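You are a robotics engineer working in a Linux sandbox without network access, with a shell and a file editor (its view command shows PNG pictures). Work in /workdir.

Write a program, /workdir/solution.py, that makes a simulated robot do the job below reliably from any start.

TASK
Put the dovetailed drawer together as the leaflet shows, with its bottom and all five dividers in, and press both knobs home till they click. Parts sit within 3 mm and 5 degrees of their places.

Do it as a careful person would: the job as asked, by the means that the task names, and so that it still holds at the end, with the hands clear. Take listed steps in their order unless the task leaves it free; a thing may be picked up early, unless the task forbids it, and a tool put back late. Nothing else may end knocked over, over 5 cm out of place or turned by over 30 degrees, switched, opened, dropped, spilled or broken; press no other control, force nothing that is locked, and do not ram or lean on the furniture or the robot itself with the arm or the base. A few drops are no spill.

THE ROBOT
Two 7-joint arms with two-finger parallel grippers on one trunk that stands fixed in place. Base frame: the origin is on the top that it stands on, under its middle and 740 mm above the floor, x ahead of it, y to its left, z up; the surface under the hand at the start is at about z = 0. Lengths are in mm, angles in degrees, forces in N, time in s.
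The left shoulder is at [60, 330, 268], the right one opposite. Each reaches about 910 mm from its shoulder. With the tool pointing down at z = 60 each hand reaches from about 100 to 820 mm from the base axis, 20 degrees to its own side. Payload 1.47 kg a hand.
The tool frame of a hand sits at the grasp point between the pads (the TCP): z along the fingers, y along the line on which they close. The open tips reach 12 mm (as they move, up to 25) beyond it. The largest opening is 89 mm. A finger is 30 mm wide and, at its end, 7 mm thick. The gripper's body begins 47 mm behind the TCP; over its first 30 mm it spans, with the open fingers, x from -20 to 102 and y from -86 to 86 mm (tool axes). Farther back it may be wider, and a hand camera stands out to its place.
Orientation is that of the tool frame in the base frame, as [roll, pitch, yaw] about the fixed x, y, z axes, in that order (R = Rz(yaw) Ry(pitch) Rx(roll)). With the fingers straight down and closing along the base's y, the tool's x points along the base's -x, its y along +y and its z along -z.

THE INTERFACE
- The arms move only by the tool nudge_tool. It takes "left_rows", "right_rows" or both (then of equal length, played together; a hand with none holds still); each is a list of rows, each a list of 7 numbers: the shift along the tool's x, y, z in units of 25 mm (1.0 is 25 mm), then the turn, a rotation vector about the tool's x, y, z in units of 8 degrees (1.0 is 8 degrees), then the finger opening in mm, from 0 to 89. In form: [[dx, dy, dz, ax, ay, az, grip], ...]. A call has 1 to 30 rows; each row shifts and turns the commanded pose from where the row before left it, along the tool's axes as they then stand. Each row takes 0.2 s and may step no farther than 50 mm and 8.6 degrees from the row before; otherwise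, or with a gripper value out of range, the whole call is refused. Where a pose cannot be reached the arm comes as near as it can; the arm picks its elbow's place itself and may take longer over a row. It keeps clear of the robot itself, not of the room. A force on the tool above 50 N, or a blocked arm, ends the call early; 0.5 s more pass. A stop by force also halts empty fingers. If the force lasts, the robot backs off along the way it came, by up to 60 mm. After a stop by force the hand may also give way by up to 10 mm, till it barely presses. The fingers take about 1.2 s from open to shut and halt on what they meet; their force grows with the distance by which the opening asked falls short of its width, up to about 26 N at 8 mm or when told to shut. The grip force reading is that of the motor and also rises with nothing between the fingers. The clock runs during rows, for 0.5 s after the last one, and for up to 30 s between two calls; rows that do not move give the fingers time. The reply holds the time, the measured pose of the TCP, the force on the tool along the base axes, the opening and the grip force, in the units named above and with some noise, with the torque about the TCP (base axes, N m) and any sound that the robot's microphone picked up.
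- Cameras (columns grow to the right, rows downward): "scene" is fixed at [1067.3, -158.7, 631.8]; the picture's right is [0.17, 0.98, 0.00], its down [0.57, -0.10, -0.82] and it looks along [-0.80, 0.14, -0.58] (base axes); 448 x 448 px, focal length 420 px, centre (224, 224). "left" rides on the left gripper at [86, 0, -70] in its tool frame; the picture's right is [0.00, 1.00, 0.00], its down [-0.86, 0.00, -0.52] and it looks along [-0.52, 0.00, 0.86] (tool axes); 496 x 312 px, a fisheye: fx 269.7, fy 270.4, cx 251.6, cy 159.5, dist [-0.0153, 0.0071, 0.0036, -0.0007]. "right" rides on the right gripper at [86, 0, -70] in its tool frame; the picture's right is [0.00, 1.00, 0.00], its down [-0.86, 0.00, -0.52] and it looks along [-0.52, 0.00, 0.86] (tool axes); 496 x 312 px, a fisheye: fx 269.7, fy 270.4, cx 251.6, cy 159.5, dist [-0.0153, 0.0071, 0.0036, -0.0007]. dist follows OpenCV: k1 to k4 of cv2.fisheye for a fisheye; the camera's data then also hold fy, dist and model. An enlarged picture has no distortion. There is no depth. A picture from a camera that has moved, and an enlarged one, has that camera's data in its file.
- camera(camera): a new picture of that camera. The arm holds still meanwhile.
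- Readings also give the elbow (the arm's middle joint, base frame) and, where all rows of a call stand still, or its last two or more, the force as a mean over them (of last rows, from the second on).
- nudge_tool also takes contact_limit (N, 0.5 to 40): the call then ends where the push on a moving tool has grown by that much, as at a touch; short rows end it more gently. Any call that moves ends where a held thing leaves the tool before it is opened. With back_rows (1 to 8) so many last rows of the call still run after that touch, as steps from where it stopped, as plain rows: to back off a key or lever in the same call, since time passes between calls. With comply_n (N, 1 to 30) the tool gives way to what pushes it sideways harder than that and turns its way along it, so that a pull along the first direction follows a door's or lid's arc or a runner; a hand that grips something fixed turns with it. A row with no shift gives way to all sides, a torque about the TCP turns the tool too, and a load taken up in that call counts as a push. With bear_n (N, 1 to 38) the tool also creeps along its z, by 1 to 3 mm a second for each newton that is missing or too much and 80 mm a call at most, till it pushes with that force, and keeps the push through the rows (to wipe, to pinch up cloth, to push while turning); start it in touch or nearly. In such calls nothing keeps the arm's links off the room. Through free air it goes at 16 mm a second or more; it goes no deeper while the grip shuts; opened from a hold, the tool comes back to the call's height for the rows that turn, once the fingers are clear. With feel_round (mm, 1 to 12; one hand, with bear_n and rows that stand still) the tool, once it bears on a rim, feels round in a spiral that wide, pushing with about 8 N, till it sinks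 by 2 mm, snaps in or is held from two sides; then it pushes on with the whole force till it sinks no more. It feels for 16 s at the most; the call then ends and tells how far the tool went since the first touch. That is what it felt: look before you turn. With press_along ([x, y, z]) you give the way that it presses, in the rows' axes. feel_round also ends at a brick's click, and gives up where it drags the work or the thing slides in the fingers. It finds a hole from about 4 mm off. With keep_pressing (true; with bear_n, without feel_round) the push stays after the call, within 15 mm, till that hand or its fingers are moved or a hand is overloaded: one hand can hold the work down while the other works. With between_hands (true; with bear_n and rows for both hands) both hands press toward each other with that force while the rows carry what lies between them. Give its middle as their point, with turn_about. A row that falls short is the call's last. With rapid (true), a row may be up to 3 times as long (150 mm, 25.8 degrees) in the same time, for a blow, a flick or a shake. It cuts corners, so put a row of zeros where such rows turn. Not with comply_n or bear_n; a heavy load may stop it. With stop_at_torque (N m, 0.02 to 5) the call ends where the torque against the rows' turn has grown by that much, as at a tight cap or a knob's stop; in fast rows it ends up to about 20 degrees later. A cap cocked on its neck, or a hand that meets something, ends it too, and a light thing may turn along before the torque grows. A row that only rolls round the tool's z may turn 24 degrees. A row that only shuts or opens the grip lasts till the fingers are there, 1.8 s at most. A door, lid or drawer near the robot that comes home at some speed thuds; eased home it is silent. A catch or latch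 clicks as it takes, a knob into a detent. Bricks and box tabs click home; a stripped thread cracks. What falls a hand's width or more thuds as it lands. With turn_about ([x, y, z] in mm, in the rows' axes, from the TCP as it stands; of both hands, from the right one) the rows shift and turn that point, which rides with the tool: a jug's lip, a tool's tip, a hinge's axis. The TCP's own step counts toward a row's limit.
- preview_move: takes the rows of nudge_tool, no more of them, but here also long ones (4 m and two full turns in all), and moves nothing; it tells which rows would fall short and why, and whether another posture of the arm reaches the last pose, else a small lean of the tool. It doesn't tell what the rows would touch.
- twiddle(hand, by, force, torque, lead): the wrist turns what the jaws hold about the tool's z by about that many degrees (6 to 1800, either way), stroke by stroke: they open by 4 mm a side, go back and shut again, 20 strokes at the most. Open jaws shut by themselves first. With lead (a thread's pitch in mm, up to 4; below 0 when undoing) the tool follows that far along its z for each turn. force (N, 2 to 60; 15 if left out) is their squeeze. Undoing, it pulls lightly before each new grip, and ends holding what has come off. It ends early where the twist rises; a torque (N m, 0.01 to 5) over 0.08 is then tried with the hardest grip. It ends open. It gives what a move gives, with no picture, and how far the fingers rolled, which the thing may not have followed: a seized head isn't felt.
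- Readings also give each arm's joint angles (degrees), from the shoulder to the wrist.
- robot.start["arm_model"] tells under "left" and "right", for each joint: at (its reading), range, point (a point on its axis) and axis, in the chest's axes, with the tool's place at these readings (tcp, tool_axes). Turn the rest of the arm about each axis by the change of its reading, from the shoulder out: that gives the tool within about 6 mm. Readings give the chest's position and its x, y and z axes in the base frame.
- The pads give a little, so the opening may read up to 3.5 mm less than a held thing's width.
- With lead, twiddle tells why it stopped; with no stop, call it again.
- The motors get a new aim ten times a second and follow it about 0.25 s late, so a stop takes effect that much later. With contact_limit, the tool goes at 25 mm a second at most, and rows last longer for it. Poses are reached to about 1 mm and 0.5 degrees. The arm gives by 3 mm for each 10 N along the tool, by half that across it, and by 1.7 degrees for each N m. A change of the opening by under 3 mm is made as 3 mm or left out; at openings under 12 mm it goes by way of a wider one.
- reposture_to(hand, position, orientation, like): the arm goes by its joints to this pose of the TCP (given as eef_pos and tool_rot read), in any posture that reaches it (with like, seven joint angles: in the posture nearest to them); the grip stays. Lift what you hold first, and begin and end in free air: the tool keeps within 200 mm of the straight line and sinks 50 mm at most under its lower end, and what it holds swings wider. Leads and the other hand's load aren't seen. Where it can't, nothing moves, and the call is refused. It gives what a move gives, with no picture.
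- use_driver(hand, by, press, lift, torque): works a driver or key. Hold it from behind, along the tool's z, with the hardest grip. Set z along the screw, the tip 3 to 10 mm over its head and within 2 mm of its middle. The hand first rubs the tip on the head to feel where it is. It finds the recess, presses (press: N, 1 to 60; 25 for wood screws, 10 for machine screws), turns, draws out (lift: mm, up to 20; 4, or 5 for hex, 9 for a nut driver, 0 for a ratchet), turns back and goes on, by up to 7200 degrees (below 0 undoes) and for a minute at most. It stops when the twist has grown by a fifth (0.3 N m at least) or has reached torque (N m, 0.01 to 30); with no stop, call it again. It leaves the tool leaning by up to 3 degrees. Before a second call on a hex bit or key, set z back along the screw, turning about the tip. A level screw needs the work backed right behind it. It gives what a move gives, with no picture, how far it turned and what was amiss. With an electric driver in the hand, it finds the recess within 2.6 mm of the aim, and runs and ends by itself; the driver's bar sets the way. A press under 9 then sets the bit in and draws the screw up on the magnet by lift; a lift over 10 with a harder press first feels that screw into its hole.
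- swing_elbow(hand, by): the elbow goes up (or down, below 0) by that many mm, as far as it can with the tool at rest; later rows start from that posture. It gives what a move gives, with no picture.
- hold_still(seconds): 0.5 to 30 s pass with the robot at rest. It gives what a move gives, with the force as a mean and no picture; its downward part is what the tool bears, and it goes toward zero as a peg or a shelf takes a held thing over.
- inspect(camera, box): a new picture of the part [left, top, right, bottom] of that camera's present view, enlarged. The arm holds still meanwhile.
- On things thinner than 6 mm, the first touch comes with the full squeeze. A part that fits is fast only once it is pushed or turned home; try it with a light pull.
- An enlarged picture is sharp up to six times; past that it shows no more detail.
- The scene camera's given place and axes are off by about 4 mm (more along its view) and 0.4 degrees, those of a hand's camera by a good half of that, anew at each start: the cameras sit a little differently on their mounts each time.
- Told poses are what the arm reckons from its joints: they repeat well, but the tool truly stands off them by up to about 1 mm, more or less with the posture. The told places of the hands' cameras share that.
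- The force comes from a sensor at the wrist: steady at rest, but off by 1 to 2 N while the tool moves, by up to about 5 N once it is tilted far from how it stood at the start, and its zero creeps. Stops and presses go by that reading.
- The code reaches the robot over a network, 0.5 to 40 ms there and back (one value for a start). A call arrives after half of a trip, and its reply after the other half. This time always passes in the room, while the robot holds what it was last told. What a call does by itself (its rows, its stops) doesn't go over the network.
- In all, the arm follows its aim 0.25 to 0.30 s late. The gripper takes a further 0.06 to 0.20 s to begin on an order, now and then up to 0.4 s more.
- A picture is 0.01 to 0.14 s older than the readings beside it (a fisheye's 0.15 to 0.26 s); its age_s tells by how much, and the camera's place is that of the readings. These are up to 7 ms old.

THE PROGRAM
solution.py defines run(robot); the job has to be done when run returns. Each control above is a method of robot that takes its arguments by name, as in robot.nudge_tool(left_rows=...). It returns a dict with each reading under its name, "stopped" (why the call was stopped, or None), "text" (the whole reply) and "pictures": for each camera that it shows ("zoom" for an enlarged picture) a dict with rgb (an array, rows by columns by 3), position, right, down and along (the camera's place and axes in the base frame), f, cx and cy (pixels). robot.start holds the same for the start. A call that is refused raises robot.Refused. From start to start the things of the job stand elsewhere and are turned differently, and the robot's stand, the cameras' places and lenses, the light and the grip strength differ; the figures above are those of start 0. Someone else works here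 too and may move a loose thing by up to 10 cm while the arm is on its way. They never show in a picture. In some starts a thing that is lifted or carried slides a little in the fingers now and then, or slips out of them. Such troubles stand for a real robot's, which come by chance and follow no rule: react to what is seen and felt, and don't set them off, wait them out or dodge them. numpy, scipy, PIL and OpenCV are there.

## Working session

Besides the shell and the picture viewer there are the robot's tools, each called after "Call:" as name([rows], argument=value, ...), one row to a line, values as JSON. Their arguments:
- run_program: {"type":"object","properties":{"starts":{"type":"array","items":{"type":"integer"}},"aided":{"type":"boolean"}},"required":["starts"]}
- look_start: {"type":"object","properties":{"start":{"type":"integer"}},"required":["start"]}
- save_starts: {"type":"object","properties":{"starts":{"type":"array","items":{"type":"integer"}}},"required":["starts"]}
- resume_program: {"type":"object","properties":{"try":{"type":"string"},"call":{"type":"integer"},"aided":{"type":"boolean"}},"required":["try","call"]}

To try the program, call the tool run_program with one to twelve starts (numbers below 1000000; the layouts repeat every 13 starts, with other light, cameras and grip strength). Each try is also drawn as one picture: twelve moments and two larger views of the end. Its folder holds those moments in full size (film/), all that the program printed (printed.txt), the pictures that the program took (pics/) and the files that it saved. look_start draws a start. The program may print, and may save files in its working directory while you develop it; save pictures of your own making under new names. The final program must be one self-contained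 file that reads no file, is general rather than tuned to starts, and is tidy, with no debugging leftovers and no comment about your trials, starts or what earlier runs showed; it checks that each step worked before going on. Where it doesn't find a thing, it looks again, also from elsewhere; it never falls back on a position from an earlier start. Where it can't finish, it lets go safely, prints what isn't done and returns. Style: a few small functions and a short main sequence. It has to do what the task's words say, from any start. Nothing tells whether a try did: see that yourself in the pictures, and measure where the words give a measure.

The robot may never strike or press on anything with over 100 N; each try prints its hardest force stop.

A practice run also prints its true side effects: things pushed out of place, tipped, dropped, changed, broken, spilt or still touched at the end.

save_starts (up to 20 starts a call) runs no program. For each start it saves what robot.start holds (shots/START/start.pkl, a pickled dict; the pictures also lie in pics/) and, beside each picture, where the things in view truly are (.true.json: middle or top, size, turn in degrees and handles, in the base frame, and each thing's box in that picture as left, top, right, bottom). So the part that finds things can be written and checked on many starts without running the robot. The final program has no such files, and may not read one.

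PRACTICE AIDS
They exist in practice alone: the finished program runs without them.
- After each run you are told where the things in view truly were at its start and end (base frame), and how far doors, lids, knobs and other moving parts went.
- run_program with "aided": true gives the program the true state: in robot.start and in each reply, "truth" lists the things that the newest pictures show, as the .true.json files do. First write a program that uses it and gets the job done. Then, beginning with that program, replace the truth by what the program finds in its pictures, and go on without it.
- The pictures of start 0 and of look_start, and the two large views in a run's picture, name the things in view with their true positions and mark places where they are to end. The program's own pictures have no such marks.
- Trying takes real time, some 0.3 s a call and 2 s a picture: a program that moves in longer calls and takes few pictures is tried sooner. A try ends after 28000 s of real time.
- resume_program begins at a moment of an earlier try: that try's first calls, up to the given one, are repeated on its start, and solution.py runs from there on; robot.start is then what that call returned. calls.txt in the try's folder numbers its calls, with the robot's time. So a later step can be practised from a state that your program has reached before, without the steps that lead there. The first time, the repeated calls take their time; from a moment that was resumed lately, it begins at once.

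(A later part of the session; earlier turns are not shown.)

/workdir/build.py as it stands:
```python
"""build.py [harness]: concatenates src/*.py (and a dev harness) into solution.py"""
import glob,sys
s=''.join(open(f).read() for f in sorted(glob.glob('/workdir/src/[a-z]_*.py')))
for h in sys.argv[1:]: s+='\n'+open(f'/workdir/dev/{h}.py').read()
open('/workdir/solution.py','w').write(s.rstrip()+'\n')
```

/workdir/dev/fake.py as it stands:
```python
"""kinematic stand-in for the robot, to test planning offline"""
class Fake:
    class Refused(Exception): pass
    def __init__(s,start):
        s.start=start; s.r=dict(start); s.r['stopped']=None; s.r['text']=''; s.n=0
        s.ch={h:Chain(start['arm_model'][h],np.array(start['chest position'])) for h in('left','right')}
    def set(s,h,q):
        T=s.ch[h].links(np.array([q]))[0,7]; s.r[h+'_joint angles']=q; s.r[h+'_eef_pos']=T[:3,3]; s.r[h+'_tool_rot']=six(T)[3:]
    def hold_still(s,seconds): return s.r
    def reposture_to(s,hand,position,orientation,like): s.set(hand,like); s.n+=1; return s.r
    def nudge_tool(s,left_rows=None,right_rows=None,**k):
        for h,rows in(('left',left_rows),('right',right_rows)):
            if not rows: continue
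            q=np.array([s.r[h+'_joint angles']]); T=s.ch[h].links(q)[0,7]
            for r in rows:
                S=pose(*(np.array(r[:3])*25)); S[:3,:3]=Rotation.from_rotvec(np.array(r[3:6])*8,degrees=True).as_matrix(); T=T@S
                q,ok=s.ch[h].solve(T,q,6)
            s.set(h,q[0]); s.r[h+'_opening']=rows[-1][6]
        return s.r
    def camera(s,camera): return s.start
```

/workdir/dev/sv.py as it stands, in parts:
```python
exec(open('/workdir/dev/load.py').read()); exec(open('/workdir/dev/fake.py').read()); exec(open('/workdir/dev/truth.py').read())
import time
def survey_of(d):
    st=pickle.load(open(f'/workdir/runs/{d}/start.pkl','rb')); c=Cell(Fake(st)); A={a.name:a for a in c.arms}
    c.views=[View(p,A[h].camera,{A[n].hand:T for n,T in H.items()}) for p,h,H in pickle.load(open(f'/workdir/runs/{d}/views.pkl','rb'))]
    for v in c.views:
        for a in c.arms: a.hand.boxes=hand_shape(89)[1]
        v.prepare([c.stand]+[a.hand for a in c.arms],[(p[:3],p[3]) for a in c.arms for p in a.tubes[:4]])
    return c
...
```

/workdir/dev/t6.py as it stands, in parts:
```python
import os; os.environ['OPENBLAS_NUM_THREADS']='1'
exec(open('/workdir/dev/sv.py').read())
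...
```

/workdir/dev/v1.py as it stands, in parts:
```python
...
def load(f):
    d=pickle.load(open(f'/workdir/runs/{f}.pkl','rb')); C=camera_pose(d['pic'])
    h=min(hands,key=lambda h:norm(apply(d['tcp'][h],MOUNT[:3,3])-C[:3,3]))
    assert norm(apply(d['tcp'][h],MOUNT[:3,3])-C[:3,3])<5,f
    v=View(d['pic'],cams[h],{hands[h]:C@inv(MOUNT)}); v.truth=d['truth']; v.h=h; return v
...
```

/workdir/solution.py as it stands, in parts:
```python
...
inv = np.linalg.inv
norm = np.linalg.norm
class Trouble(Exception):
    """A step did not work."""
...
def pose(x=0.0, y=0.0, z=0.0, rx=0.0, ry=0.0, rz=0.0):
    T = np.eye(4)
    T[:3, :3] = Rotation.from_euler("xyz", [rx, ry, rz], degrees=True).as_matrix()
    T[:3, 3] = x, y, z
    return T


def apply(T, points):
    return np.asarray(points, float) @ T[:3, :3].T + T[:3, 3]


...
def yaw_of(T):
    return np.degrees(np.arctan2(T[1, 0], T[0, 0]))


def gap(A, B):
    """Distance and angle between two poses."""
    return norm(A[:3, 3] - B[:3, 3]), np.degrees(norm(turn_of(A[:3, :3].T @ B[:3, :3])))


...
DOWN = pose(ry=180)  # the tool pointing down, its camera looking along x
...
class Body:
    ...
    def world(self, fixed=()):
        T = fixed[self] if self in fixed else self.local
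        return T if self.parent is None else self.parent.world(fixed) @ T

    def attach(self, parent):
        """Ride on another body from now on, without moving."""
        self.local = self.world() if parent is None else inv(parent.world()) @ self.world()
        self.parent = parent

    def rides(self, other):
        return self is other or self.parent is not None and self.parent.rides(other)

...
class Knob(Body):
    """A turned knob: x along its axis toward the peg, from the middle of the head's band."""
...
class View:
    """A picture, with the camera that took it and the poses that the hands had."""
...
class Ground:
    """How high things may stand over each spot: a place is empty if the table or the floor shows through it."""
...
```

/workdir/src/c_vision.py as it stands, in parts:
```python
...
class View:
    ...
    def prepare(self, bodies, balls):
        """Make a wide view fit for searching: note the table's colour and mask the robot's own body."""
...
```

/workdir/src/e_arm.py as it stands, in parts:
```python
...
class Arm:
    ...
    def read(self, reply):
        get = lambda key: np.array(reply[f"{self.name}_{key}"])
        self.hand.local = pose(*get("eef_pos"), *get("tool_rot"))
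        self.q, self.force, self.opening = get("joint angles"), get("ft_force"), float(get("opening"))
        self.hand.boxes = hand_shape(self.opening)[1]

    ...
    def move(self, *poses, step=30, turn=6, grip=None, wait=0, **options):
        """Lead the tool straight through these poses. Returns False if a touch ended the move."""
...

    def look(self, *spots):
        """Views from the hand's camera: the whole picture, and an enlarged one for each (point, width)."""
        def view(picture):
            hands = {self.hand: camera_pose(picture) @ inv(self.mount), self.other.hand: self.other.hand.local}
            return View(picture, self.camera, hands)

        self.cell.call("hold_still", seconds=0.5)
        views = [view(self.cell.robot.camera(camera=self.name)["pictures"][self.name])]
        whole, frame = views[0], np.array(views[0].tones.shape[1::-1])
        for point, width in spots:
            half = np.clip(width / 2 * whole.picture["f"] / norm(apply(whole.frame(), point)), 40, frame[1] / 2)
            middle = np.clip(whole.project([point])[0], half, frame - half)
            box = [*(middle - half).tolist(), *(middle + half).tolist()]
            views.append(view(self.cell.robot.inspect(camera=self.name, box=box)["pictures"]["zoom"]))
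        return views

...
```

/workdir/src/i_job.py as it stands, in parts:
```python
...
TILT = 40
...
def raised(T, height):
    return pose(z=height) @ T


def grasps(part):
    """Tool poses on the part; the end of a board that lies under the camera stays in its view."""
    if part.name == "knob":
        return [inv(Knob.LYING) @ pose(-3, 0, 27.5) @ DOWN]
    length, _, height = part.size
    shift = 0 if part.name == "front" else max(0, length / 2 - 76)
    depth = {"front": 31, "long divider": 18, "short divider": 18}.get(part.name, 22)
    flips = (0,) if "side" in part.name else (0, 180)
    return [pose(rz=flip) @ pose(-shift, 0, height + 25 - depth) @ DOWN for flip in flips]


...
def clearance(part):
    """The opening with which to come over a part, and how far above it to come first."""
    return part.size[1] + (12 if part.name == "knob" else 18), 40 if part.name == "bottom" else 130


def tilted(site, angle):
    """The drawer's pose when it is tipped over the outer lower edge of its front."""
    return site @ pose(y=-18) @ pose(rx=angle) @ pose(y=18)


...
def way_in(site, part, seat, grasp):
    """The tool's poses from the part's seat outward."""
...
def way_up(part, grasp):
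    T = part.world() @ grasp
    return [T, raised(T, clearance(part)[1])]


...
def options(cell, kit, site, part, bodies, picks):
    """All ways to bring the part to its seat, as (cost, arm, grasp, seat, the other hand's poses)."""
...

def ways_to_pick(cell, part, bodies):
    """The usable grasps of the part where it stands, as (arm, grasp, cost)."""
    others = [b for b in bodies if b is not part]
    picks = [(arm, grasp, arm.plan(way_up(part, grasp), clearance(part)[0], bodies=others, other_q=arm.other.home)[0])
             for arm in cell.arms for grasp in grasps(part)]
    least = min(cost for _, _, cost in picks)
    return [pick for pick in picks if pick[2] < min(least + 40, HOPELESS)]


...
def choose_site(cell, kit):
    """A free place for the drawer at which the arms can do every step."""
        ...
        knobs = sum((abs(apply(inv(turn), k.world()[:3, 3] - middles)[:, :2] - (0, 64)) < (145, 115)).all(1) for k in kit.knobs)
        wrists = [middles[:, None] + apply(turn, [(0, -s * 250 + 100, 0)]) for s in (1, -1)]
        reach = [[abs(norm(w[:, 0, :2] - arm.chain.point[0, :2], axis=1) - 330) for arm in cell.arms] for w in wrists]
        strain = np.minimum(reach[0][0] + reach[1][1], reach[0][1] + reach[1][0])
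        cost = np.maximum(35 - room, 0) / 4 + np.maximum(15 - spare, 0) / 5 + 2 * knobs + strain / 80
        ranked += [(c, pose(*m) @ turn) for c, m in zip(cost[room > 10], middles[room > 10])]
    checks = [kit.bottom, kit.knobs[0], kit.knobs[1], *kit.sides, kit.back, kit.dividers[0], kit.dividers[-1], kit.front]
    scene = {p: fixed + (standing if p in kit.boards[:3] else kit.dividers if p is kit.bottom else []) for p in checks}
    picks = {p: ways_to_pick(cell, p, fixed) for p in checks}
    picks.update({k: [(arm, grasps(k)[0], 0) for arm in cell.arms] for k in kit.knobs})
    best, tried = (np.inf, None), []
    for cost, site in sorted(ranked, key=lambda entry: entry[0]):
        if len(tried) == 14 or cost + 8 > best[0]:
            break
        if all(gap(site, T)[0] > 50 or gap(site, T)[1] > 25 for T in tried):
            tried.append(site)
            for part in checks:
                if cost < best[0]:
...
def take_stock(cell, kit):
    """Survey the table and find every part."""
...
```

View /workdir/pics/m.png

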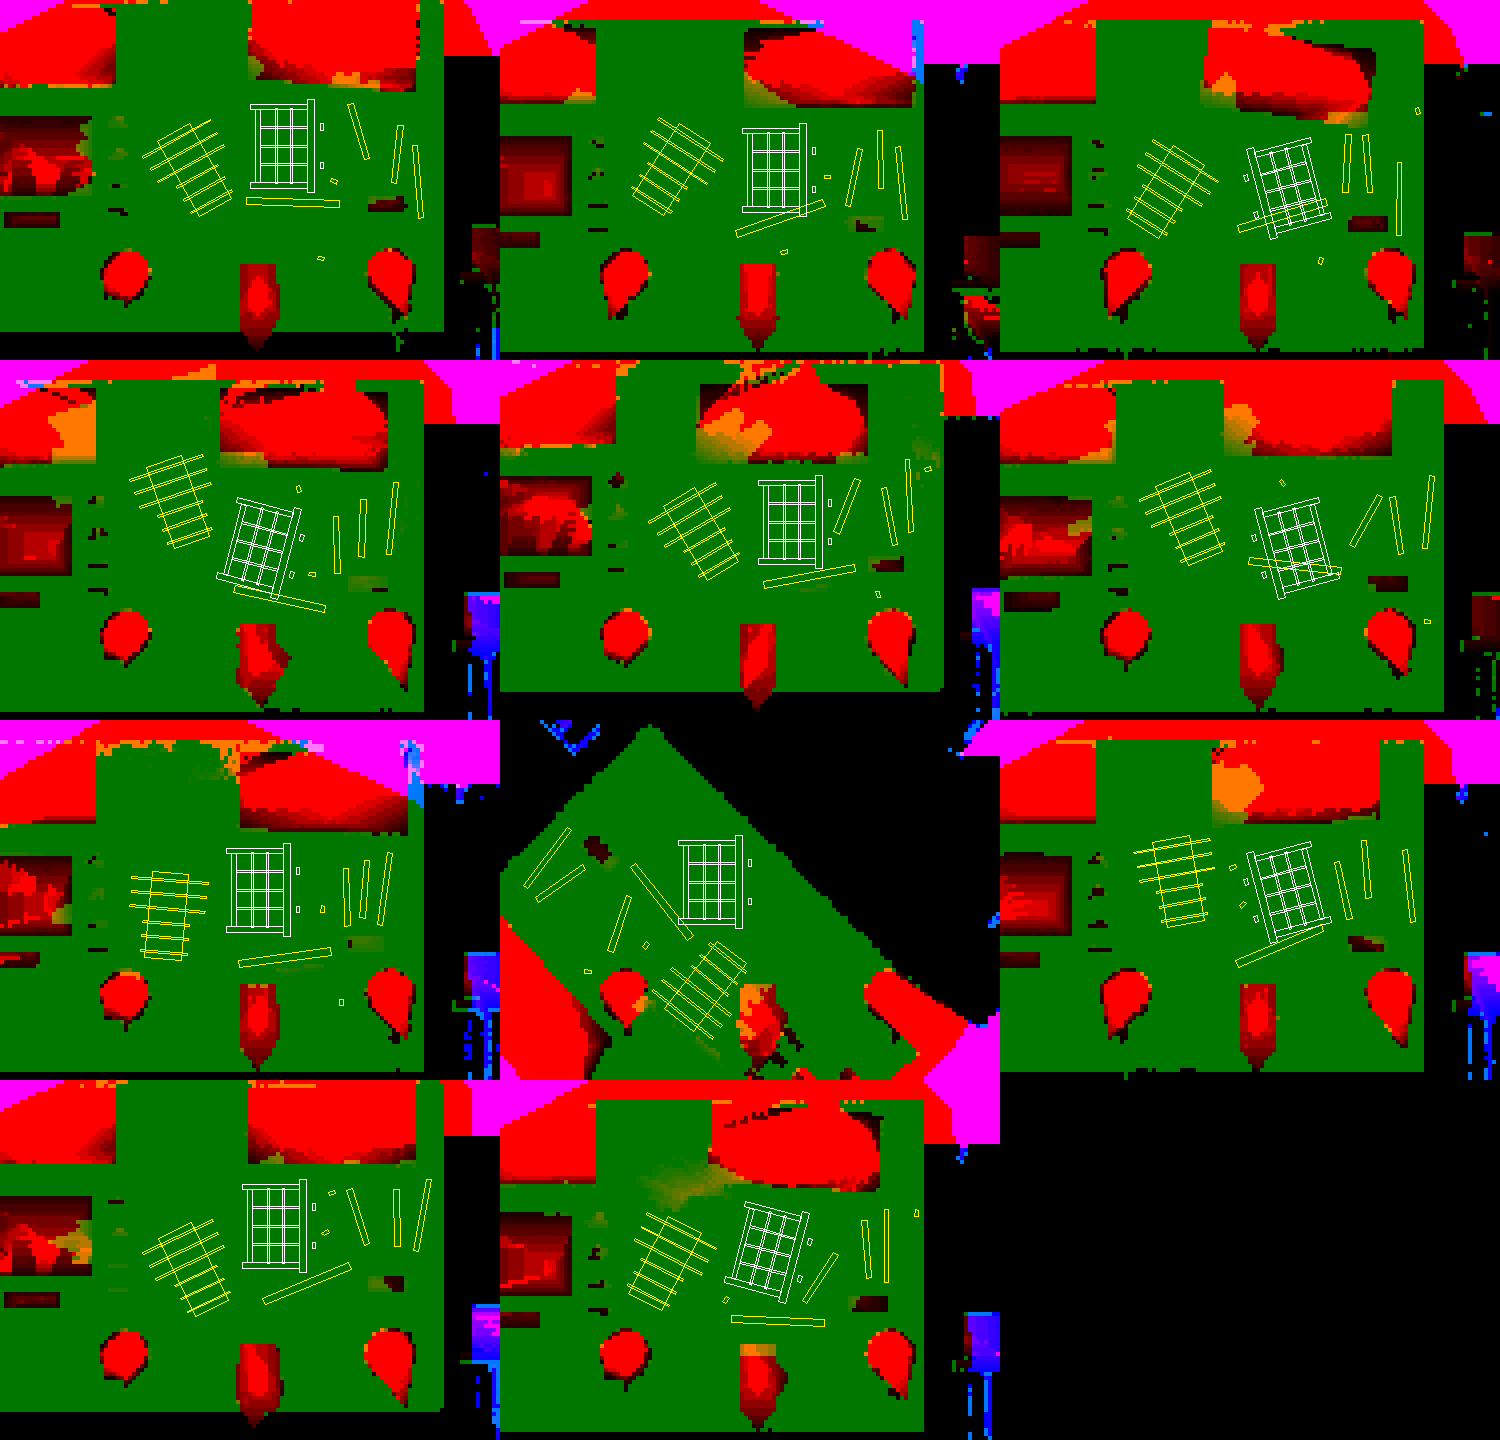

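```bash
cd /workdir && python3 - <<'E'
p='src/i_job.py'; s=open(p).read()
s=s.replace('''        return [inv(Knob.LYING) @ pose(-3, 0, 27.5) @ DOWN]
''','''        return [inv(Knob.LYING) @ pose(z=12.9, ry=lean, rz=flip) @ pose(shift, 0, height) @ DOWN for flip in (0, 180)
                for lean, shift, height in ((0, -3, 14.6), (25, -8, 16), (-25, 8, 16), (45, -8, 16), (-45, 8, 16))]
''')
s=s.replace('''    picks = {p: ways_to_pick(cell, p, fixed) for p in checks}
''','''    picks = {p: ways_to_pick(cell, p, fixed, grasps(p)) for p in checks if p not in kit.knobs}
''')
s=s.replace('''def ways_to_pick(cell, part, bodies):''','''def ways_to_pick(cell, part, bodies, holds):''').replace("for arm in cell.arms for grasp in grasps(part)]","for arm in cell.arms for grasp in holds]")
open(p,'w').write(s)
p='src/e_arm.py'; s=open(p).read()
s=s.replace('''    def look(self''','''    def steer(self, T):
        """Bring the tool to a pose as exactly as the readings tell."""
        self.move(T @ inv(self.hand.local) @ self.aim, step=15, turn=3)
        for _ in range(3):
            distance, angle = gap(T, self.hand.local)
            if distance > 0.3 or angle > 0.2:
                self.move(T @ inv(self.hand.local) @ self.aim)

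    def look(self''')
open(p,'w').write(s)
E
cat > src/j_skills.py <<'E'


# ---------------------------------------------------------------- handling

def ends(part, height=1):
    """Spots for enlarged pictures of the part's ends, at this share of its height."""
    if part.name == "knob":
        return [(apply(part.world(), (11, 0, 0)), 60)]
    length, _, top = part.size
    return [(point, 60) for point in apply(part.world(), [(x, 0, top * height) for x in (15 - length / 2, length / 2 - 15)])]


def spot(arm, part, search):
    """Measure where a loose part stands. Returns whether it is there."""
    unsure = {"knob": (3, 3, 0.7, 0, 0, 10), "bottom": (3, 1.5, 0.7, 3, 0, 1)}.get(part.name, (3, 3, 0.7, 0.3, 0, 1.5))
    before = part.local
    if fit(arm.look(*ends(part)), arm.cell.bodies, {part: unsure}, search)[part] < SURE:
        part.local = before
        return False
    return True


def pick(arm, part, grasp):
    """Take the part and lift it. Returns whether that worked."""
    opening, height = clearance(part)
    arm.move(grip=opening, wait=1)
    arm.cell.go(arm, way_up(part, grasp), opening)
    for above, search in ((height, 8), (36, 4)):
        arm.move(raised(part.world() @ grasp, above))
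        if not spot(arm, part, search):
            arm.move(way_up(part, grasp)[1])
            return False
    T = part.world() @ grasp
    arm.move(raised(T, 30))
    if arm.move(T, step=4, contact_limit=5):
        arm.steer(T)
        arm.move(grip=0, wait=1)
        if abs(arm.opening - part.size[1]) < 3.5:
            hold(arm, part)
            arm.move(raised(T, 25), step=8)
            return arm.move(raised(T, height))
        arm.move(grip=opening, wait=1)
    arm.move(raised(T, height))
    return False


def hold(arm, part):
    """Note that the part is now between the fingers, which have centred it."""
    part.attach(arm.hand)
    x, _, z = part.local[:3, 3]
    across = part.local[:3, 1] if part.name != "knob" else np.cross(part.local[:3, 2] * (1, 0, 1), part.local[:3, 0] * (1, 0, 1))
    along = part.local[:3, 0] * (1, 0, 1) / norm(part.local[::2, 0])
    across = np.array([0, np.sign(across[1]), 0])
    part.local = pose(x, 0, z)
    part.local[:3, :3] = np.transpose([along, across, np.cross(along, across)])
    part.pivot, arm.held = pose(z=-14) @ part.local, part


def let_go(arm, parent=None):
    part, arm.held = arm.held, None
    part.attach(parent)
    part.pivot = Knob.LYING if part.name == "knob" else pose(x=72 if "side" in part.name else 0)
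    arm.move(grip=part.size[1] + 12, wait=1)


IN_HAND = 2, 0.5, 2, 0.3, 1, 0.3


def put_down(arm, goal):
    """Stand the held part on the table."""
    part = arm.held
    grasp = inv(part.local)
    arm.cell.go(arm, [goal @ grasp, raised(goal @ grasp, 130)], part.size[1] + 12)
    fit(arm.look(*ends(part)), arm.cell.bodies, {part: IN_HAND}, 6)
    T = goal @ inv(part.local)
    arm.move(raised(T, 130), raised(T, 12))
    if arm.move(raised(T, -10), step=1.2, contact_limit=3):
        raise Trouble(f"the {part.name} did not meet the table")
    let_go(arm)
    part.local = goal @ pose(*(inv(goal) @ part.local)[:2, 3])
    arm.move(raised(arm.aim, 130))
    spot(arm, part, 6)


# ---------------------------------------------------------------- fitting a part into the drawer

def entry(part):
    """The shift from its seat at which the part is just clear of the drawer."""
    return np.array({"bottom": (0, 147, 0), "knob": (0, -15, 0)}.get(part.name, (0, 0, 66 - part.seat[2, 3])))


def sight(arm, kit, search, spots=()):
    """Measure the held part and the drawer in the same pictures."""
    free = {kit.drawer: (1.5, 1.5, 0.7, 0, 0, 0.5)}
    free.update({side: (0, 0, 0, 0, 0, 0.7) for side in kit.sides if side.parent is kit.drawer and kit.back.parent is None})
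    if arm.held:
        free[arm.held] = IN_HAND
    return fit(arm.look(*spots), arm.cell.bodies, free, search)


def insert(arm, kit, seat):
    """Slide the held part into its seat."""
    part, out = arm.held, entry(arm.held)
    tool = lambda shift: kit.drawer.world() @ pose(*shift) @ seat @ inv(part.local)
    left = lambda: (inv(kit.drawer.world()) @ part.world() - seat)[:3, 3] @ out / norm(out)
    sight(arm, kit, 6)
    arm.move(tool(out * (1 + 12 / norm(out))))
    for attempt in range(5):
        for search in (4, 0):
            sight(arm, kit, search, ends(part, 0))
            arm.steer(tool(out))
        drift = inv(arm.hand.local) @ arm.aim
        if arm.move(tool(out * (1 - 12 / norm(out))) @ drift, step=1, contact_limit=4):
            if arm.move(tool(out * 8 / norm(out)) @ drift, step=3, contact_limit=10):
                arm.move(tool(-out * 8 / norm(out)) @ drift, step=1, contact_limit=8)
        print("LEFT", part.name, attempt, round(left(), 1), arm.force)
        if left() < 2.5:
            return
        arm.move(tool(out) @ drift, step=4)
    raise Trouble(f"the {part.name} does not go in")


def fetch(cell, kit, part, site):
    """Pick the part with an arm and a grasp that can bring it to its seat."""
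    for _ in range(4):
        bodies = [b for b in cell.bodies if b is not part]
        picks = ways_to_pick(cell, part, bodies, grasps(part)[:1 if part.name == "knob" else 2])
        cost, arm, grasp, seat, aid = options(cell, kit, site, part, bodies, picks)[0]
        if cost > HOPELESS:
            raise Trouble(f"no arm can bring the {part.name} to its place")
        if pick(arm, part, grasp):
            return arm, seat, aid
    raise Trouble(f"the {part.name} could not be picked up")


def stand_front(cell, kit, site):
    arm, seat, _ = fetch(cell, kit, kit.front, site)
    put_down(arm, site @ seat)
    kit.drawer.local = kit.front.world() @ inv(seat)
    kit.front.attach(kit.drawer)


def drop_in(cell, kit, part):
    site = kit.drawer.world()
    arm, seat, _ = fetch(cell, kit, part, site)
    cell.go(arm, way_in(site, part, seat, inv(part.local)), part.size[1] + 6)
    insert(arm, kit, seat)
    let_go(arm, kit.drawer)
    part.local = seat
    arm.move(raised(arm.aim, 130))
    sight(arm, kit, 5, ends(part))


def slide_in_bottom(cell, kit):
    site, part = kit.drawer.world(), kit.bottom
    arm, seat, aid = fetch(cell, kit, part, site)
    holder, grasp = arm.other, inv(site) @ aid[1]
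    way = way_in(site, part, seat, inv(part.local))
    cell.go(arm, way, 12)
    arm.busy = holder.busy = True
    holder.move(grip=36, wait=1)
    cell.go(holder, aid, 36)
    sight(holder, kit, 5)
    site = kit.drawer.world()
    holder.move(raised(site @ grasp, 40))
    holder.move(site @ grasp, step=4, contact_limit=5)
    holder.steer(site @ grasp)
    holder.move(grip=0, wait=1)
    kit.drawer.attach(holder.hand)
    arc = [tilted(site, angle) @ grasp @ inv(holder.hand.local) @ holder.aim for angle in range(0, TILT + 1, 2)]
    holder.move(*arc)
    insert(arm, kit, seat)
    let_go(arm, kit.drawer)
    part.local = seat
    arm.move(*way[1:])
    holder.move(*arc[::-1])
    kit.drawer.attach(None)
    holder.move(grip=36, wait=1)
    holder.move(raised(holder.aim, 130))
    arm.busy = holder.busy = False
    sight(holder, kit, 5)


def run(robot):
    cell, kit = Cell(robot), Kit()
    take_stock(cell, kit)
    stand_front(cell, kit, choose_site(cell, kit))
    for side in kit.sides:
        drop_in(cell, kit, side)
    slide_in_bottom(cell, kit)
    for part in [kit.back] + kit.dividers:
        drop_in(cell, kit, part)
E
cat > dev/trace.py <<'E'
# ---- development tracing
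import pickle, time, traceback, builtins
np.set_printoptions(precision=1, suppress=True, linewidth=200)
def six(T): return np.r_[T[:3,3],Rotation.from_matrix(T[:3,:3]).as_euler('xyz',degrees=True)]
class Spy:
    def __init__(s,robot,n=0): s.r=robot; s.n=n; s.start=robot.start; s.Refused=robot.Refused; s.truth={}; s.t=0
    def __getattr__(s,tool):
        def f(**a):
            s.n+=1
            try: r=getattr(s.r,tool)(**a)
            except s.Refused as e: say('REFUSED',tool,e); raise
            s.t=r['time']
            for k,p in (r.get('pictures') or {}).items(): p['file']=f'{s.n:03d}_{k}'
            if r.get('truth') and tool=='camera': s.seen=r['truth']
            if tool in('nudge_tool','reposture_to'):
                h=a.get('hand') or ('left' if 'left_rows' in a else 'right')
                extra={k:v for k,v in r.items() if 'sound' in k or 'heard' in k}
                rows=a.get(h+'_rows',[])
                log(f"   {tool[:5]} {h[0]} n{len(rows)} lim{a.get('contact_limit')} pos {np.array(r[h+'_eef_pos'])} rot {np.array(r[h+'_tool_rot'])} F {np.array(r[h+'_ft_force'])} M {r[h+'_ft_torque']} o {r[h+'_opening']}",r['stopped'] or '',extra or '',[l for l in r['text'].split('\n') if not l.startswith(('time','left_','right_','chest','left joints','right joints'))] or '')
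            return r
        return f
LOG=open('log.txt','w'); FITS=[]; DEV={}
def log(*a): builtins.print(DEV['spy'].n,f"{DEV['spy'].t:.0f}s",*a,file=LOG,flush=True)
def say(*a): log(*a); builtins.print(*a)
print=log
def everything(): return DEV['kit'].parts+[DEV['kit'].drawer]+[x for a in DEV['cell'].arms for x in(a.hand,a.camera)]
def snapshot():
    B=everything(); return [(b.local,None if b.parent is None else B.index(b.parent),b.pivot,b.boxes) for b in B]
TRUE={'front':'oak drawer front','left side':'left drawer side','right side':'right drawer side','back':'drawer back','bottom':'plywood drawer bottom','knob':'walnut knob'}
def versus(b):
    ts=[t for t in getattr(DEV['spy'],'seen',[]) if t['name']==TRUE.get(b.name,b.name)]
    if not ts: return ''
    W=b.world(); c=apply(W,(11,0,0) if b.name=='knob' else (0,0,b.size[2]/2)); t=min(ts,key=lambda t:norm(c-t['centre']))
    return f"err {W[:3,:3].T@(c-t['centre'])} yaw {(yaw_of(W)-t['yaw']+45)%90-45:.1f} tilt {t['tilt']}"
_fit=fit
def fit(views,bodies,free,search=0,shown=None):
    if not DEV.get('on'): return _fit(views,bodies,free,search,shown)
    B=everything(); before=snapshot(); old={b:b.local for b in free}; r=_fit(views,bodies,free,search,shown)
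    FITS.append(dict(views=[({k:v for k,v in w.picture.items() if k!='rgb'},B.index(w.camera),{B.index(h):T for h,T in w.hands.items()}) for w in views],before=before,after=snapshot(),free={B.index(b):u for b,u in free.items()},search=search,n=DEV['spy'].n))
    log(f'FIT#{len(FITS)-1}',len(views),'views;',*[f'{b.name}: moved {six(b.pivot@inv(old[b])@b.local@inv(b.pivot))};' for b in free])
    for b,v in r.items(): log(f'       {b.name} {v:.2f}',versus(b))
    return r
def traced(name):
    f=globals()[name]
    def g(*a,**k):
        tag=[x.name for x in a if isinstance(x,(Body,Arm))]
        if name in STEPS:
            DEV['on']=True; c=DEV['cell']
            pickle.dump(dict(n=DEV['spy'].n,bodies=snapshot(),arms=[(x.aim,x.grip,x.mount,x.home,x.camera.table_tones) for x in c.arms],ground=None),open(f"state_{DEV['spy'].n}.pkl",'wb'))
            if not DEV.get('g'): DEV['g']=1; pickle.dump((c.ground.height,c.ground.table,c.ground.walls),open('ground.pkl','wb'))
        log('>>',name,*tag); r=f(*a,**k); log('<<',name,*tag,r if isinstance(r,(bool,np.bool_)) else ''); return r
    globals()[name]=g
STEPS=[n for n in('stand_front','drop_in','slide_in_bottom','press_knob') if n in globals()]
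for _n in STEPS+[n for n in('take_stock','choose_site','pick','put_down','insert','relay','find_again','square_up') if n in globals()]: traced(_n)
_Cell,_Kit,_run=Cell,Kit,run
def Cell(r): DEV['cell']=_Cell(r); return DEV['cell']
def Kit(): DEV['kit']=_Kit(); return DEV['kit']
def run(robot):
    DEV['spy']=Spy(robot); pickle.dump(robot.start,open('start.pkl','wb'))
    try: _run(DEV['spy'])
    except Exception as e: say('ENDED',DEV['spy'].n,repr(e)); log(traceback.format_exc())
    c=DEV['cell']; pickle.dump(FITS,open('fits.pkl','wb'))
    pickle.dump([({k:v for k,v in w.picture.items() if k!='rgb'},w.camera.parent.name,{b.name:T for b,T in w.hands.items()}) for w in c.views],open('views.pkl','wb'))
    builtins.print('calls',DEV['spy'].n,'t',DEV['spy'].t)
E
python3 build.py trace && python3 -c "import ast;ast.parse(open('solution.py').read())"
```

```text
(no output)
```

Call:
run_program(starts=[9,26], aided=true)

```text
start 9: the program ran to its end; ended at 3 s after 3 calls; force stops 0; side effects: none; picture: runs/015_start9/film.png
truly, at the start (base frame, mm): oak drawer front middle [179.0, -53.0, 31.0], turned -67.0 degrees; left drawer side middle [314.0, -213.0, 31.0], turned -78.0 degrees; right drawer side middle [368.0, -271.0, 31.0], turned -85.0 degrees; drawer back middle [330.0, -378.0, 25.0], turned 6.0 degrees; plywood drawer bottom middle [426.0, 214.0, 84.0], turned -80.0 degrees; long divider middle [358.0, 202.0, 32.0], turned -80.0 degrees; long divider middle [393.0, 208.0, 32.0], turned -80.0 degrees; short divider middle [252.0, 183.0, 32.0], turned -80.0 degrees; short divider middle [287.0, 189.0, 32.0], turned -80.0 degrees; short divider middle [322.0, 196.0, 32.0], turned -80.0 degrees; walnut knob middle [275.0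, 30.0, 10.0], turned -97.0 degrees; walnut knob middle [365.0, 60.0, 10.0], turned -161.0 degrees; dovetailed drawer leaflet middle [581.0, -94.0, 133.0], turned -88.0 degrees; divider rack middle [340.0, 199.0, 13.0], turned -80.0 degrees; cup hinge middle [395.0, 397.0, 38.0], turned -99.0 degrees; knob block middle [185.0, -270.0, 8.0], turned -90.0 degrees
truly, at the end (base frame, mm): oak drawer front middle [179.0, -53.0, 31.0], turned -67.0 degrees; left drawer side middle [314.0, -213.0, 31.0], turned -78.0 degrees; right drawer side middle [368.0, -271.0, 31.0], turned -85.0 degrees; drawer back middle [330.0, -378.0, 25.0], turned 6.0 degrees; plywood drawer bottom middle [426.0, 214.0, 84.0], turned -80.0 degrees; long divider middle [358.0, 202.0, 32.0], turned -80.0 degrees; long divider middle [393.0, 208.0, 32.0], turned -80.0 degrees; short divider middle [252.0, 183.0, 32.0], turned -80.0 degrees; short divider middle [287.0, 189.0, 32.0], turned -80.0 degrees; short divider middle [322.0, 196.0, 32.0], turned -80.0 degrees; walnut knob middle [275.0, 30.0, 10.0], turned -97.0 degrees; walnut knob middle [365.0, 60.0, 10.0], turned -161.0 degrees; dovetailed drawer leaflet middle [581.0, -94.0, 133.0], turned -88.0 degrees; divider rack middle [340.0, 199.0, 13.0], turned -80.0 degrees; knob block middle [185.0, -270.0, 8.0], turned -90.0 degrees; cup hinge middle [395.0, 397.0, 38.0], turned -99.0 degrees
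ENDED 3 KeyError('time')
calls 3 t 2.8

start 26: the program ran to its end; ended at 3 s after 3 calls; force stops 0; side effects: none; picture: runs/015_start26/film.png
truly, at the start (base frame, mm): oak drawer front middle [326.0, -101.0, 31.0], turned 8.0 degrees; left drawer side middle [407.0, 84.0, 31.0], turned -6.0 degrees; right drawer side middle [541.0, 60.0, 31.0], turned -15.0 degrees; drawer back middle [611.0, 104.0, 25.0], turned 95.0 degrees; plywood drawer bottom middle [117.0, 170.0, 84.0], turned 23.0 degrees; long divider middle [144.0, 107.0, 32.0], turned 23.0 degrees; long divider middle [130.0, 140.0, 32.0], turned 23.0 degrees; short divider middle [187.0, 8.0, 32.0], turned 23.0 degrees; short divider middle [172.0, 41.0, 32.0], turned 23.0 degrees; short divider middle [158.0, 74.0, 32.0], turned 23.0 degrees; walnut knob middle [536.0, -174.0, 10.0], turned -55.0 degrees; walnut knob middle [261.0, -191.0, 10.0], turned -16.0 degrees; knob block middle [520.0, -65.0, 8.0], turned 0.0 degrees; dovetailed drawer leaflet middle [399.0, 346.0, 133.0], turned -1.0 degrees; divider rack middle [151.0, 91.0, 13.0], turned 23.0 degrees
truly, at the end (base frame, mm): oak drawer front middle [326.0, -101.0, 31.0], turned 8.0 degrees; left drawer side middle [407.0, 84.0, 31.0], turned -6.0 degrees; right drawer side middle [541.0, 60.0, 31.0], turned -15.0 degrees; drawer back middle [611.0, 104.0, 25.0], turned 95.0 degrees; plywood drawer bottom middle [117.0, 170.0, 84.0], turned 23.0 degrees; long divider middle [144.0, 107.0, 32.0], turned 23.0 degrees; long divider middle [130.0, 140.0, 32.0], turned 23.0 degrees; short divider middle [187.0, 8.0, 32.0], turned 23.0 degrees; short divider middle [172.0, 41.0, 32.0], turned 23.0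 degrees; short divider middle [158.0, 74.0, 32.0], turned 23.0 degrees; walnut knob middle [536.0, -174.0, 10.0], turned -55.0 degrees; walnut knob middle [261.0, -191.0, 10.0], turned -16.0 degrees; dovetailed drawer leaflet middle [399.0, 346.0, 133.0], turned -1.0 degrees; knob block middle [520.0, -65.0, 8.0], turned 0.0 degrees; divider rack middle [151.0, 91.0, 13.0], turned 23.0 degrees
ENDED 3 KeyError('time')
calls 3 t 2.8
```

```bash
cd /workdir && sed -i "s/s.t=r\['time'\]/s.t=r.get('time',s.t)/" dev/trace.py && cat > dev/smoke.py <<'E'
"""smoke.py start: runs the built solution against a kinematic stand-in, with the stock taken from the cache"""
import os,sys; os.environ['OPENBLAS_NUM_THREADS']='1'
S=int(sys.argv[1]); os.makedirs('/tmp/smoke',exist_ok=True); os.chdir('/tmp/smoke')
import pickle
exec(compile(open('/workdir/solution.py').read(),'/workdir/solution.py','exec'))
exec(open('/workdir/dev/fake.py').read())
D=f'/workdir/runs/014_start{S}'; st=pickle.load(open(D+'/start.pkl','rb'))
class F(Fake):
    def nudge_tool(s,left_rows=None,right_rows=None,**k):
        c=DEV['cell']; s.r['stopped']=None; s.r['text']=''
        for arm,rows in zip(c.arms,(left_rows,right_rows)):
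            if not rows: continue
            if k.get('contact_limit') in (3,8) and len(rows)>9:
                rows=rows[:-8]; s.r['stopped']='touch'
            if k.get('contact_limit',0)>25: s.r['text']='click'
            Fake.nudge_tool(s,**{arm.name+'_rows':rows})
            T=pose(*s.r[arm.name+'_eef_pos'],*s.r[arm.name+'_tool_rot']); tip=apply(T,(0,0,15))
            for p in c.parts:
                if p.name!='rack' and any(((apply(inv(p.world()),tip)>lo-2)&(apply(inv(p.world()),tip)<hi+2)).all() for lo,hi in p.boxes): s.r[arm.name+'_opening']=max(rows[-1][6],p.size[1])
            if arm.held: s.r[arm.name+'_opening']=max(rows[-1][6],arm.held.size[1])
        return s.r
    def hold_still(s,seconds): s.r['stopped']=None; return s.r
    def reposture_to(s,**k): s.r['stopped']=None; return Fake.reposture_to(s,**k)
    def camera(s,camera):
        a=[a for a in DEV['cell'].arms if a.name==camera][0]; T=a.hand.local@a.mount
        p=dict(s.start['pictures'][camera],position=T[:3,3],right=T[:3,0],down=T[:3,1],along=T[:3,2]); return dict(pictures={camera:p,'zoom':p})
    def inspect(s,camera,box): return s.camera(camera)
def take_stock(c,kit):
    A={a.name:a for a in c.arms}; c.parts=kit.parts
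    c.views=[View(p,A[h].camera,{A[n].hand:T for n,T in H.items()}) for p,h,H in pickle.load(open(D+'/views.pkl','rb'))]
    for v in c.views: v.prepare([c.stand]+[a.hand for a in c.arms],[(p[:3],p[3]) for a in c.arms for p in a.tubes[:4]])
    for p,T in zip(kit.parts+[a.camera for a in c.arms],pickle.load(open(f'/tmp/stock_014_{S}.pkl','rb'))): p.local=T
    c.ground=Ground(c.room,c.views,kit.parts)
    for a in c.arms: c.robot.r.set(a.name,a.home); a.read(c.robot.r.r); a.aim=a.hand.local
import collections
def _fit(views,bodies,free,search=0,shown=None): return {b:1 for b in (shown or [b for b in bodies if any(b.rides(f) for f in free) and len(b.points)])}
run(F(st)); os.system('grep -A30 Traceback log.txt | tail -12')
E
python3 build.py trace && time python3 dev/smoke.py 35; grep -E "LEFT|<<" /tmp/smoke/log.txt | head -50
```

```text
  File "/workdir/solution.py", line 1005, in pick
    if not spot(arm, part, search):
           ~~~~^^^^^^^^^^^^^^^^^^^
  File "/workdir/solution.py", line 992, in spot
    if fit(arm.look(*ends(part)), arm.cell.bodies, {part: unsure}, search)[part] < SURE:
       ~~~^^^^^^^^^^^^^^^^^^^^^^^^^^^^^^^^^^^^^^^^^^^^^^^^^^^^^^^^^^^^^^^^
  File "/workdir/solution.py", line 1209, in fit
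    for b,v in r.items(): log(f'       {b.name} {v:.2f}',versus(b))
                                                         ~~~~~~^^^
  File "/workdir/solution.py", line 1199, in versus
    ts=[t for t in getattr(DEV['spy'],'seen',[]) if t['name']==TRUE.get(b.name,b.name)]
                   ~~~~~~~^^^^^^^^^^^^^^^^^^^^^^
ENDED 9 TypeError("'function' object is not iterable")
calls 9 t 0.0
0 0s << choose_site 
    log('>>',name,*tag); r=f(*a,**k); log('<<',name,*tag,r if isinstance(r,(bool,np.bool_)) else ''); return r
    log('>>',name,*tag); r=f(*a,**k); log('<<',name,*tag,r if isinstance(r,(bool,np.bool_)) else ''); return r
real	0m9.969s
user	0m9.758s
sys	0m0.194s
```

```bash
cd /workdir && sed -i "s/s.truth={}; s.t=0/s.seen=[]; s.t=0/" dev/trace.py && python3 build.py trace && time python3 dev/smoke.py 35; grep -E "LEFT" /tmp/smoke/log.txt | head -50
```

```text
calls 450 t 0.0
76 0s LEFT left side 0 -0.0 [0. 0. 0.]
119 0s LEFT right side 0 -0.0 [0. 0. 0.]
175 0s LEFT bottom 0 -0.0 [0. 0. 0.]
222 0s LEFT back 0 -0.5 [0. 0. 0.]
268 0s LEFT long divider 0 -0.0 [0. 0. 0.]
309 0s LEFT long divider 0 -0.5 [0. 0. 0.]
356 0s LEFT short divider 0 0.0 [0. 0. 0.]
399 0s LEFT short divider 0 0.0 [0. 0. 0.]
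444 0s LEFT short divider 0 -0.0 [0. 0. 0.]
real	0m21.656s
user	0m21.259s
sys	0m0.366s
```

Call:
run_program(starts=[9,26], aided=true)

```text
start 9: the program ran to its end; ended at 397 s after 355 calls; force stops 0; side effects: dr front is still touched; dr bottom is still touched; picture: runs/016_start9/film.png
truly, at the start (base frame, mm): oak drawer front middle [179.0, -53.0, 31.0], turned -67.0 degrees; left drawer side middle [314.0, -213.0, 31.0], turned -78.0 degrees; right drawer side middle [368.0, -271.0, 31.0], turned -85.0 degrees; drawer back middle [330.0, -378.0, 25.0], turned 6.0 degrees; plywood drawer bottom middle [426.0, 214.0, 84.0], turned -80.0 degrees; long divider middle [358.0, 202.0, 32.0], turned -80.0 degrees; long divider middle [393.0, 208.0, 32.0], turned -80.0 degrees; short divider middle [252.0, 183.0, 32.0], turned -80.0 degrees; short divider middle [287.0, 189.0, 32.0], turned -80.0 degrees; short divider middle [322.0, 196.0, 32.0], turned -80.0 degrees; walnut knob middle [275.0, 30.0, 10.0], turned -97.0 degrees; walnut knob middle [365.0, 60.0, 10.0], turned -161.0 degrees; dovetailed drawer leaflet middle [581.0, -94.0, 133.0], turned -88.0 degrees; divider rack middle [340.0, 199.0, 13.0], turned -80.0 degrees; cup hinge middle [395.0, 397.0, 38.0], turned -99.0 degrees; knob block middle [185.0, -270.0, 8.0], turned -90.0 degrees
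truly, at the end (base frame, mm): oak drawer front middle [298.0, 17.0, 30.0], turned -165.0 degrees; left drawer side middle [409.0, -17.0, 75.0], turned -164.0 degrees; right drawer side middle [221.0, -71.0, 73.0], turned -165.0 degrees; drawer back middle [330.0, -378.0, 25.0], turned 6.0 degrees; plywood drawer bottom middle [353.0, -166.0, 156.0], turned 16.0 degrees; long divider middle [358.0, 202.0, 32.0], turned -80.0 degrees; long divider middle [394.0, 208.0, 32.0], turned -80.0 degrees; short divider middle [252.0, 183.0, 32.0], turned -80.0 degrees; short divider middle [287.0, 189.0, 32.0], turned -80.0 degrees; short divider middle [323.0, 196.0, 32.0], turned -80.0 degrees; walnut knob middle [268.0, 33.0, 10.0], turned -109.0 degrees; walnut knob middle [365.0, 60.0, 10.0], turned -161.0 degrees; divider rack middle [340.0, 199.0, 13.0], turned -80.0 degrees; knob block middle [185.0, -270.0, 8.0], turned -90.0 degrees; dovetailed drawer leaflet middle [581.0, -94.0, 133.0], turned -88.0 degrees; cup hinge middle [315.0, 397.0, 38.0], turned -78.0 degrees
ENDED 355 Trouble('the bottom does not go in')
calls 355 t 397.3

start 26: the program ran to its end; ended at 47 s after 36 calls; force stops 0; side effects: none; picture: runs/016_start26/film.png
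truly, at the start (base frame, mm): oak drawer front middle [326.0, -101.0, 31.0], turned 8.0 degrees; left drawer side middle [407.0, 84.0, 31.0], turned -6.0 degrees; right drawer side middle [541.0, 60.0, 31.0], turned -15.0 degrees; drawer back middle [611.0, 104.0, 25.0], turned 95.0 degrees; plywood drawer bottom middle [117.0, 170.0, 84.0], turned 23.0 degrees; long divider middle [144.0, 107.0, 32.0], turned 23.0 degrees; long divider middle [130.0, 140.0, 32.0], turned 23.0 degrees; short divider middle [187.0, 8.0, 32.0], turned 23.0 degrees; short divider middle [172.0, 41.0, 32.0], turned 23.0 degrees; short divider middle [158.0, 74.0, 32.0], turned 23.0 degrees; walnut knob middle [536.0, -174.0, 10.0], turned -55.0 degrees; walnut knob middle [261.0, -191.0, 10.0], turned -16.0 degrees; knob block middle [520.0, -65.0, 8.0], turned 0.0 degrees; dovetailed drawer leaflet middle [399.0, 346.0, 133.0], turned -1.0 degrees; divider rack middle [151.0, 91.0, 13.0], turned 23.0 degrees
truly, at the end (base frame, mm): oak drawer front middle [326.0, -101.0, 31.0], turned 8.0 degrees; left drawer side middle [407.0, 84.0, 31.0], turned -6.0 degrees; right drawer side middle [541.0, 60.0, 31.0], turned -15.0 degrees; drawer back middle [611.0, 104.0, 25.0], turned 95.0 degrees; plywood drawer bottom middle [117.0, 170.0, 84.0], turned 23.0 degrees; long divider middle [144.0, 107.0, 32.0], turned 23.0 degrees; long divider middle [130.0, 140.0, 32.0], turned 23.0 degrees; short divider middle [187.0, 8.0, 32.0], turned 23.0 degrees; short divider middle [172.0, 41.0, 32.0], turned 23.0 degrees; short divider middle [158.0, 74.0, 32.0], turned 23.0 degrees; walnut knob middle [536.0, -174.0, 10.0], turned -55.0 degrees; walnut knob middle [261.0, -191.0, 10.0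], turned -16.0 degrees
REFUSED reposture_to it found no way there; nothing moved
ENDED 36 Trouble('a move was refused: it found no way there; nothing moved')
calls 36 t 47.0
```

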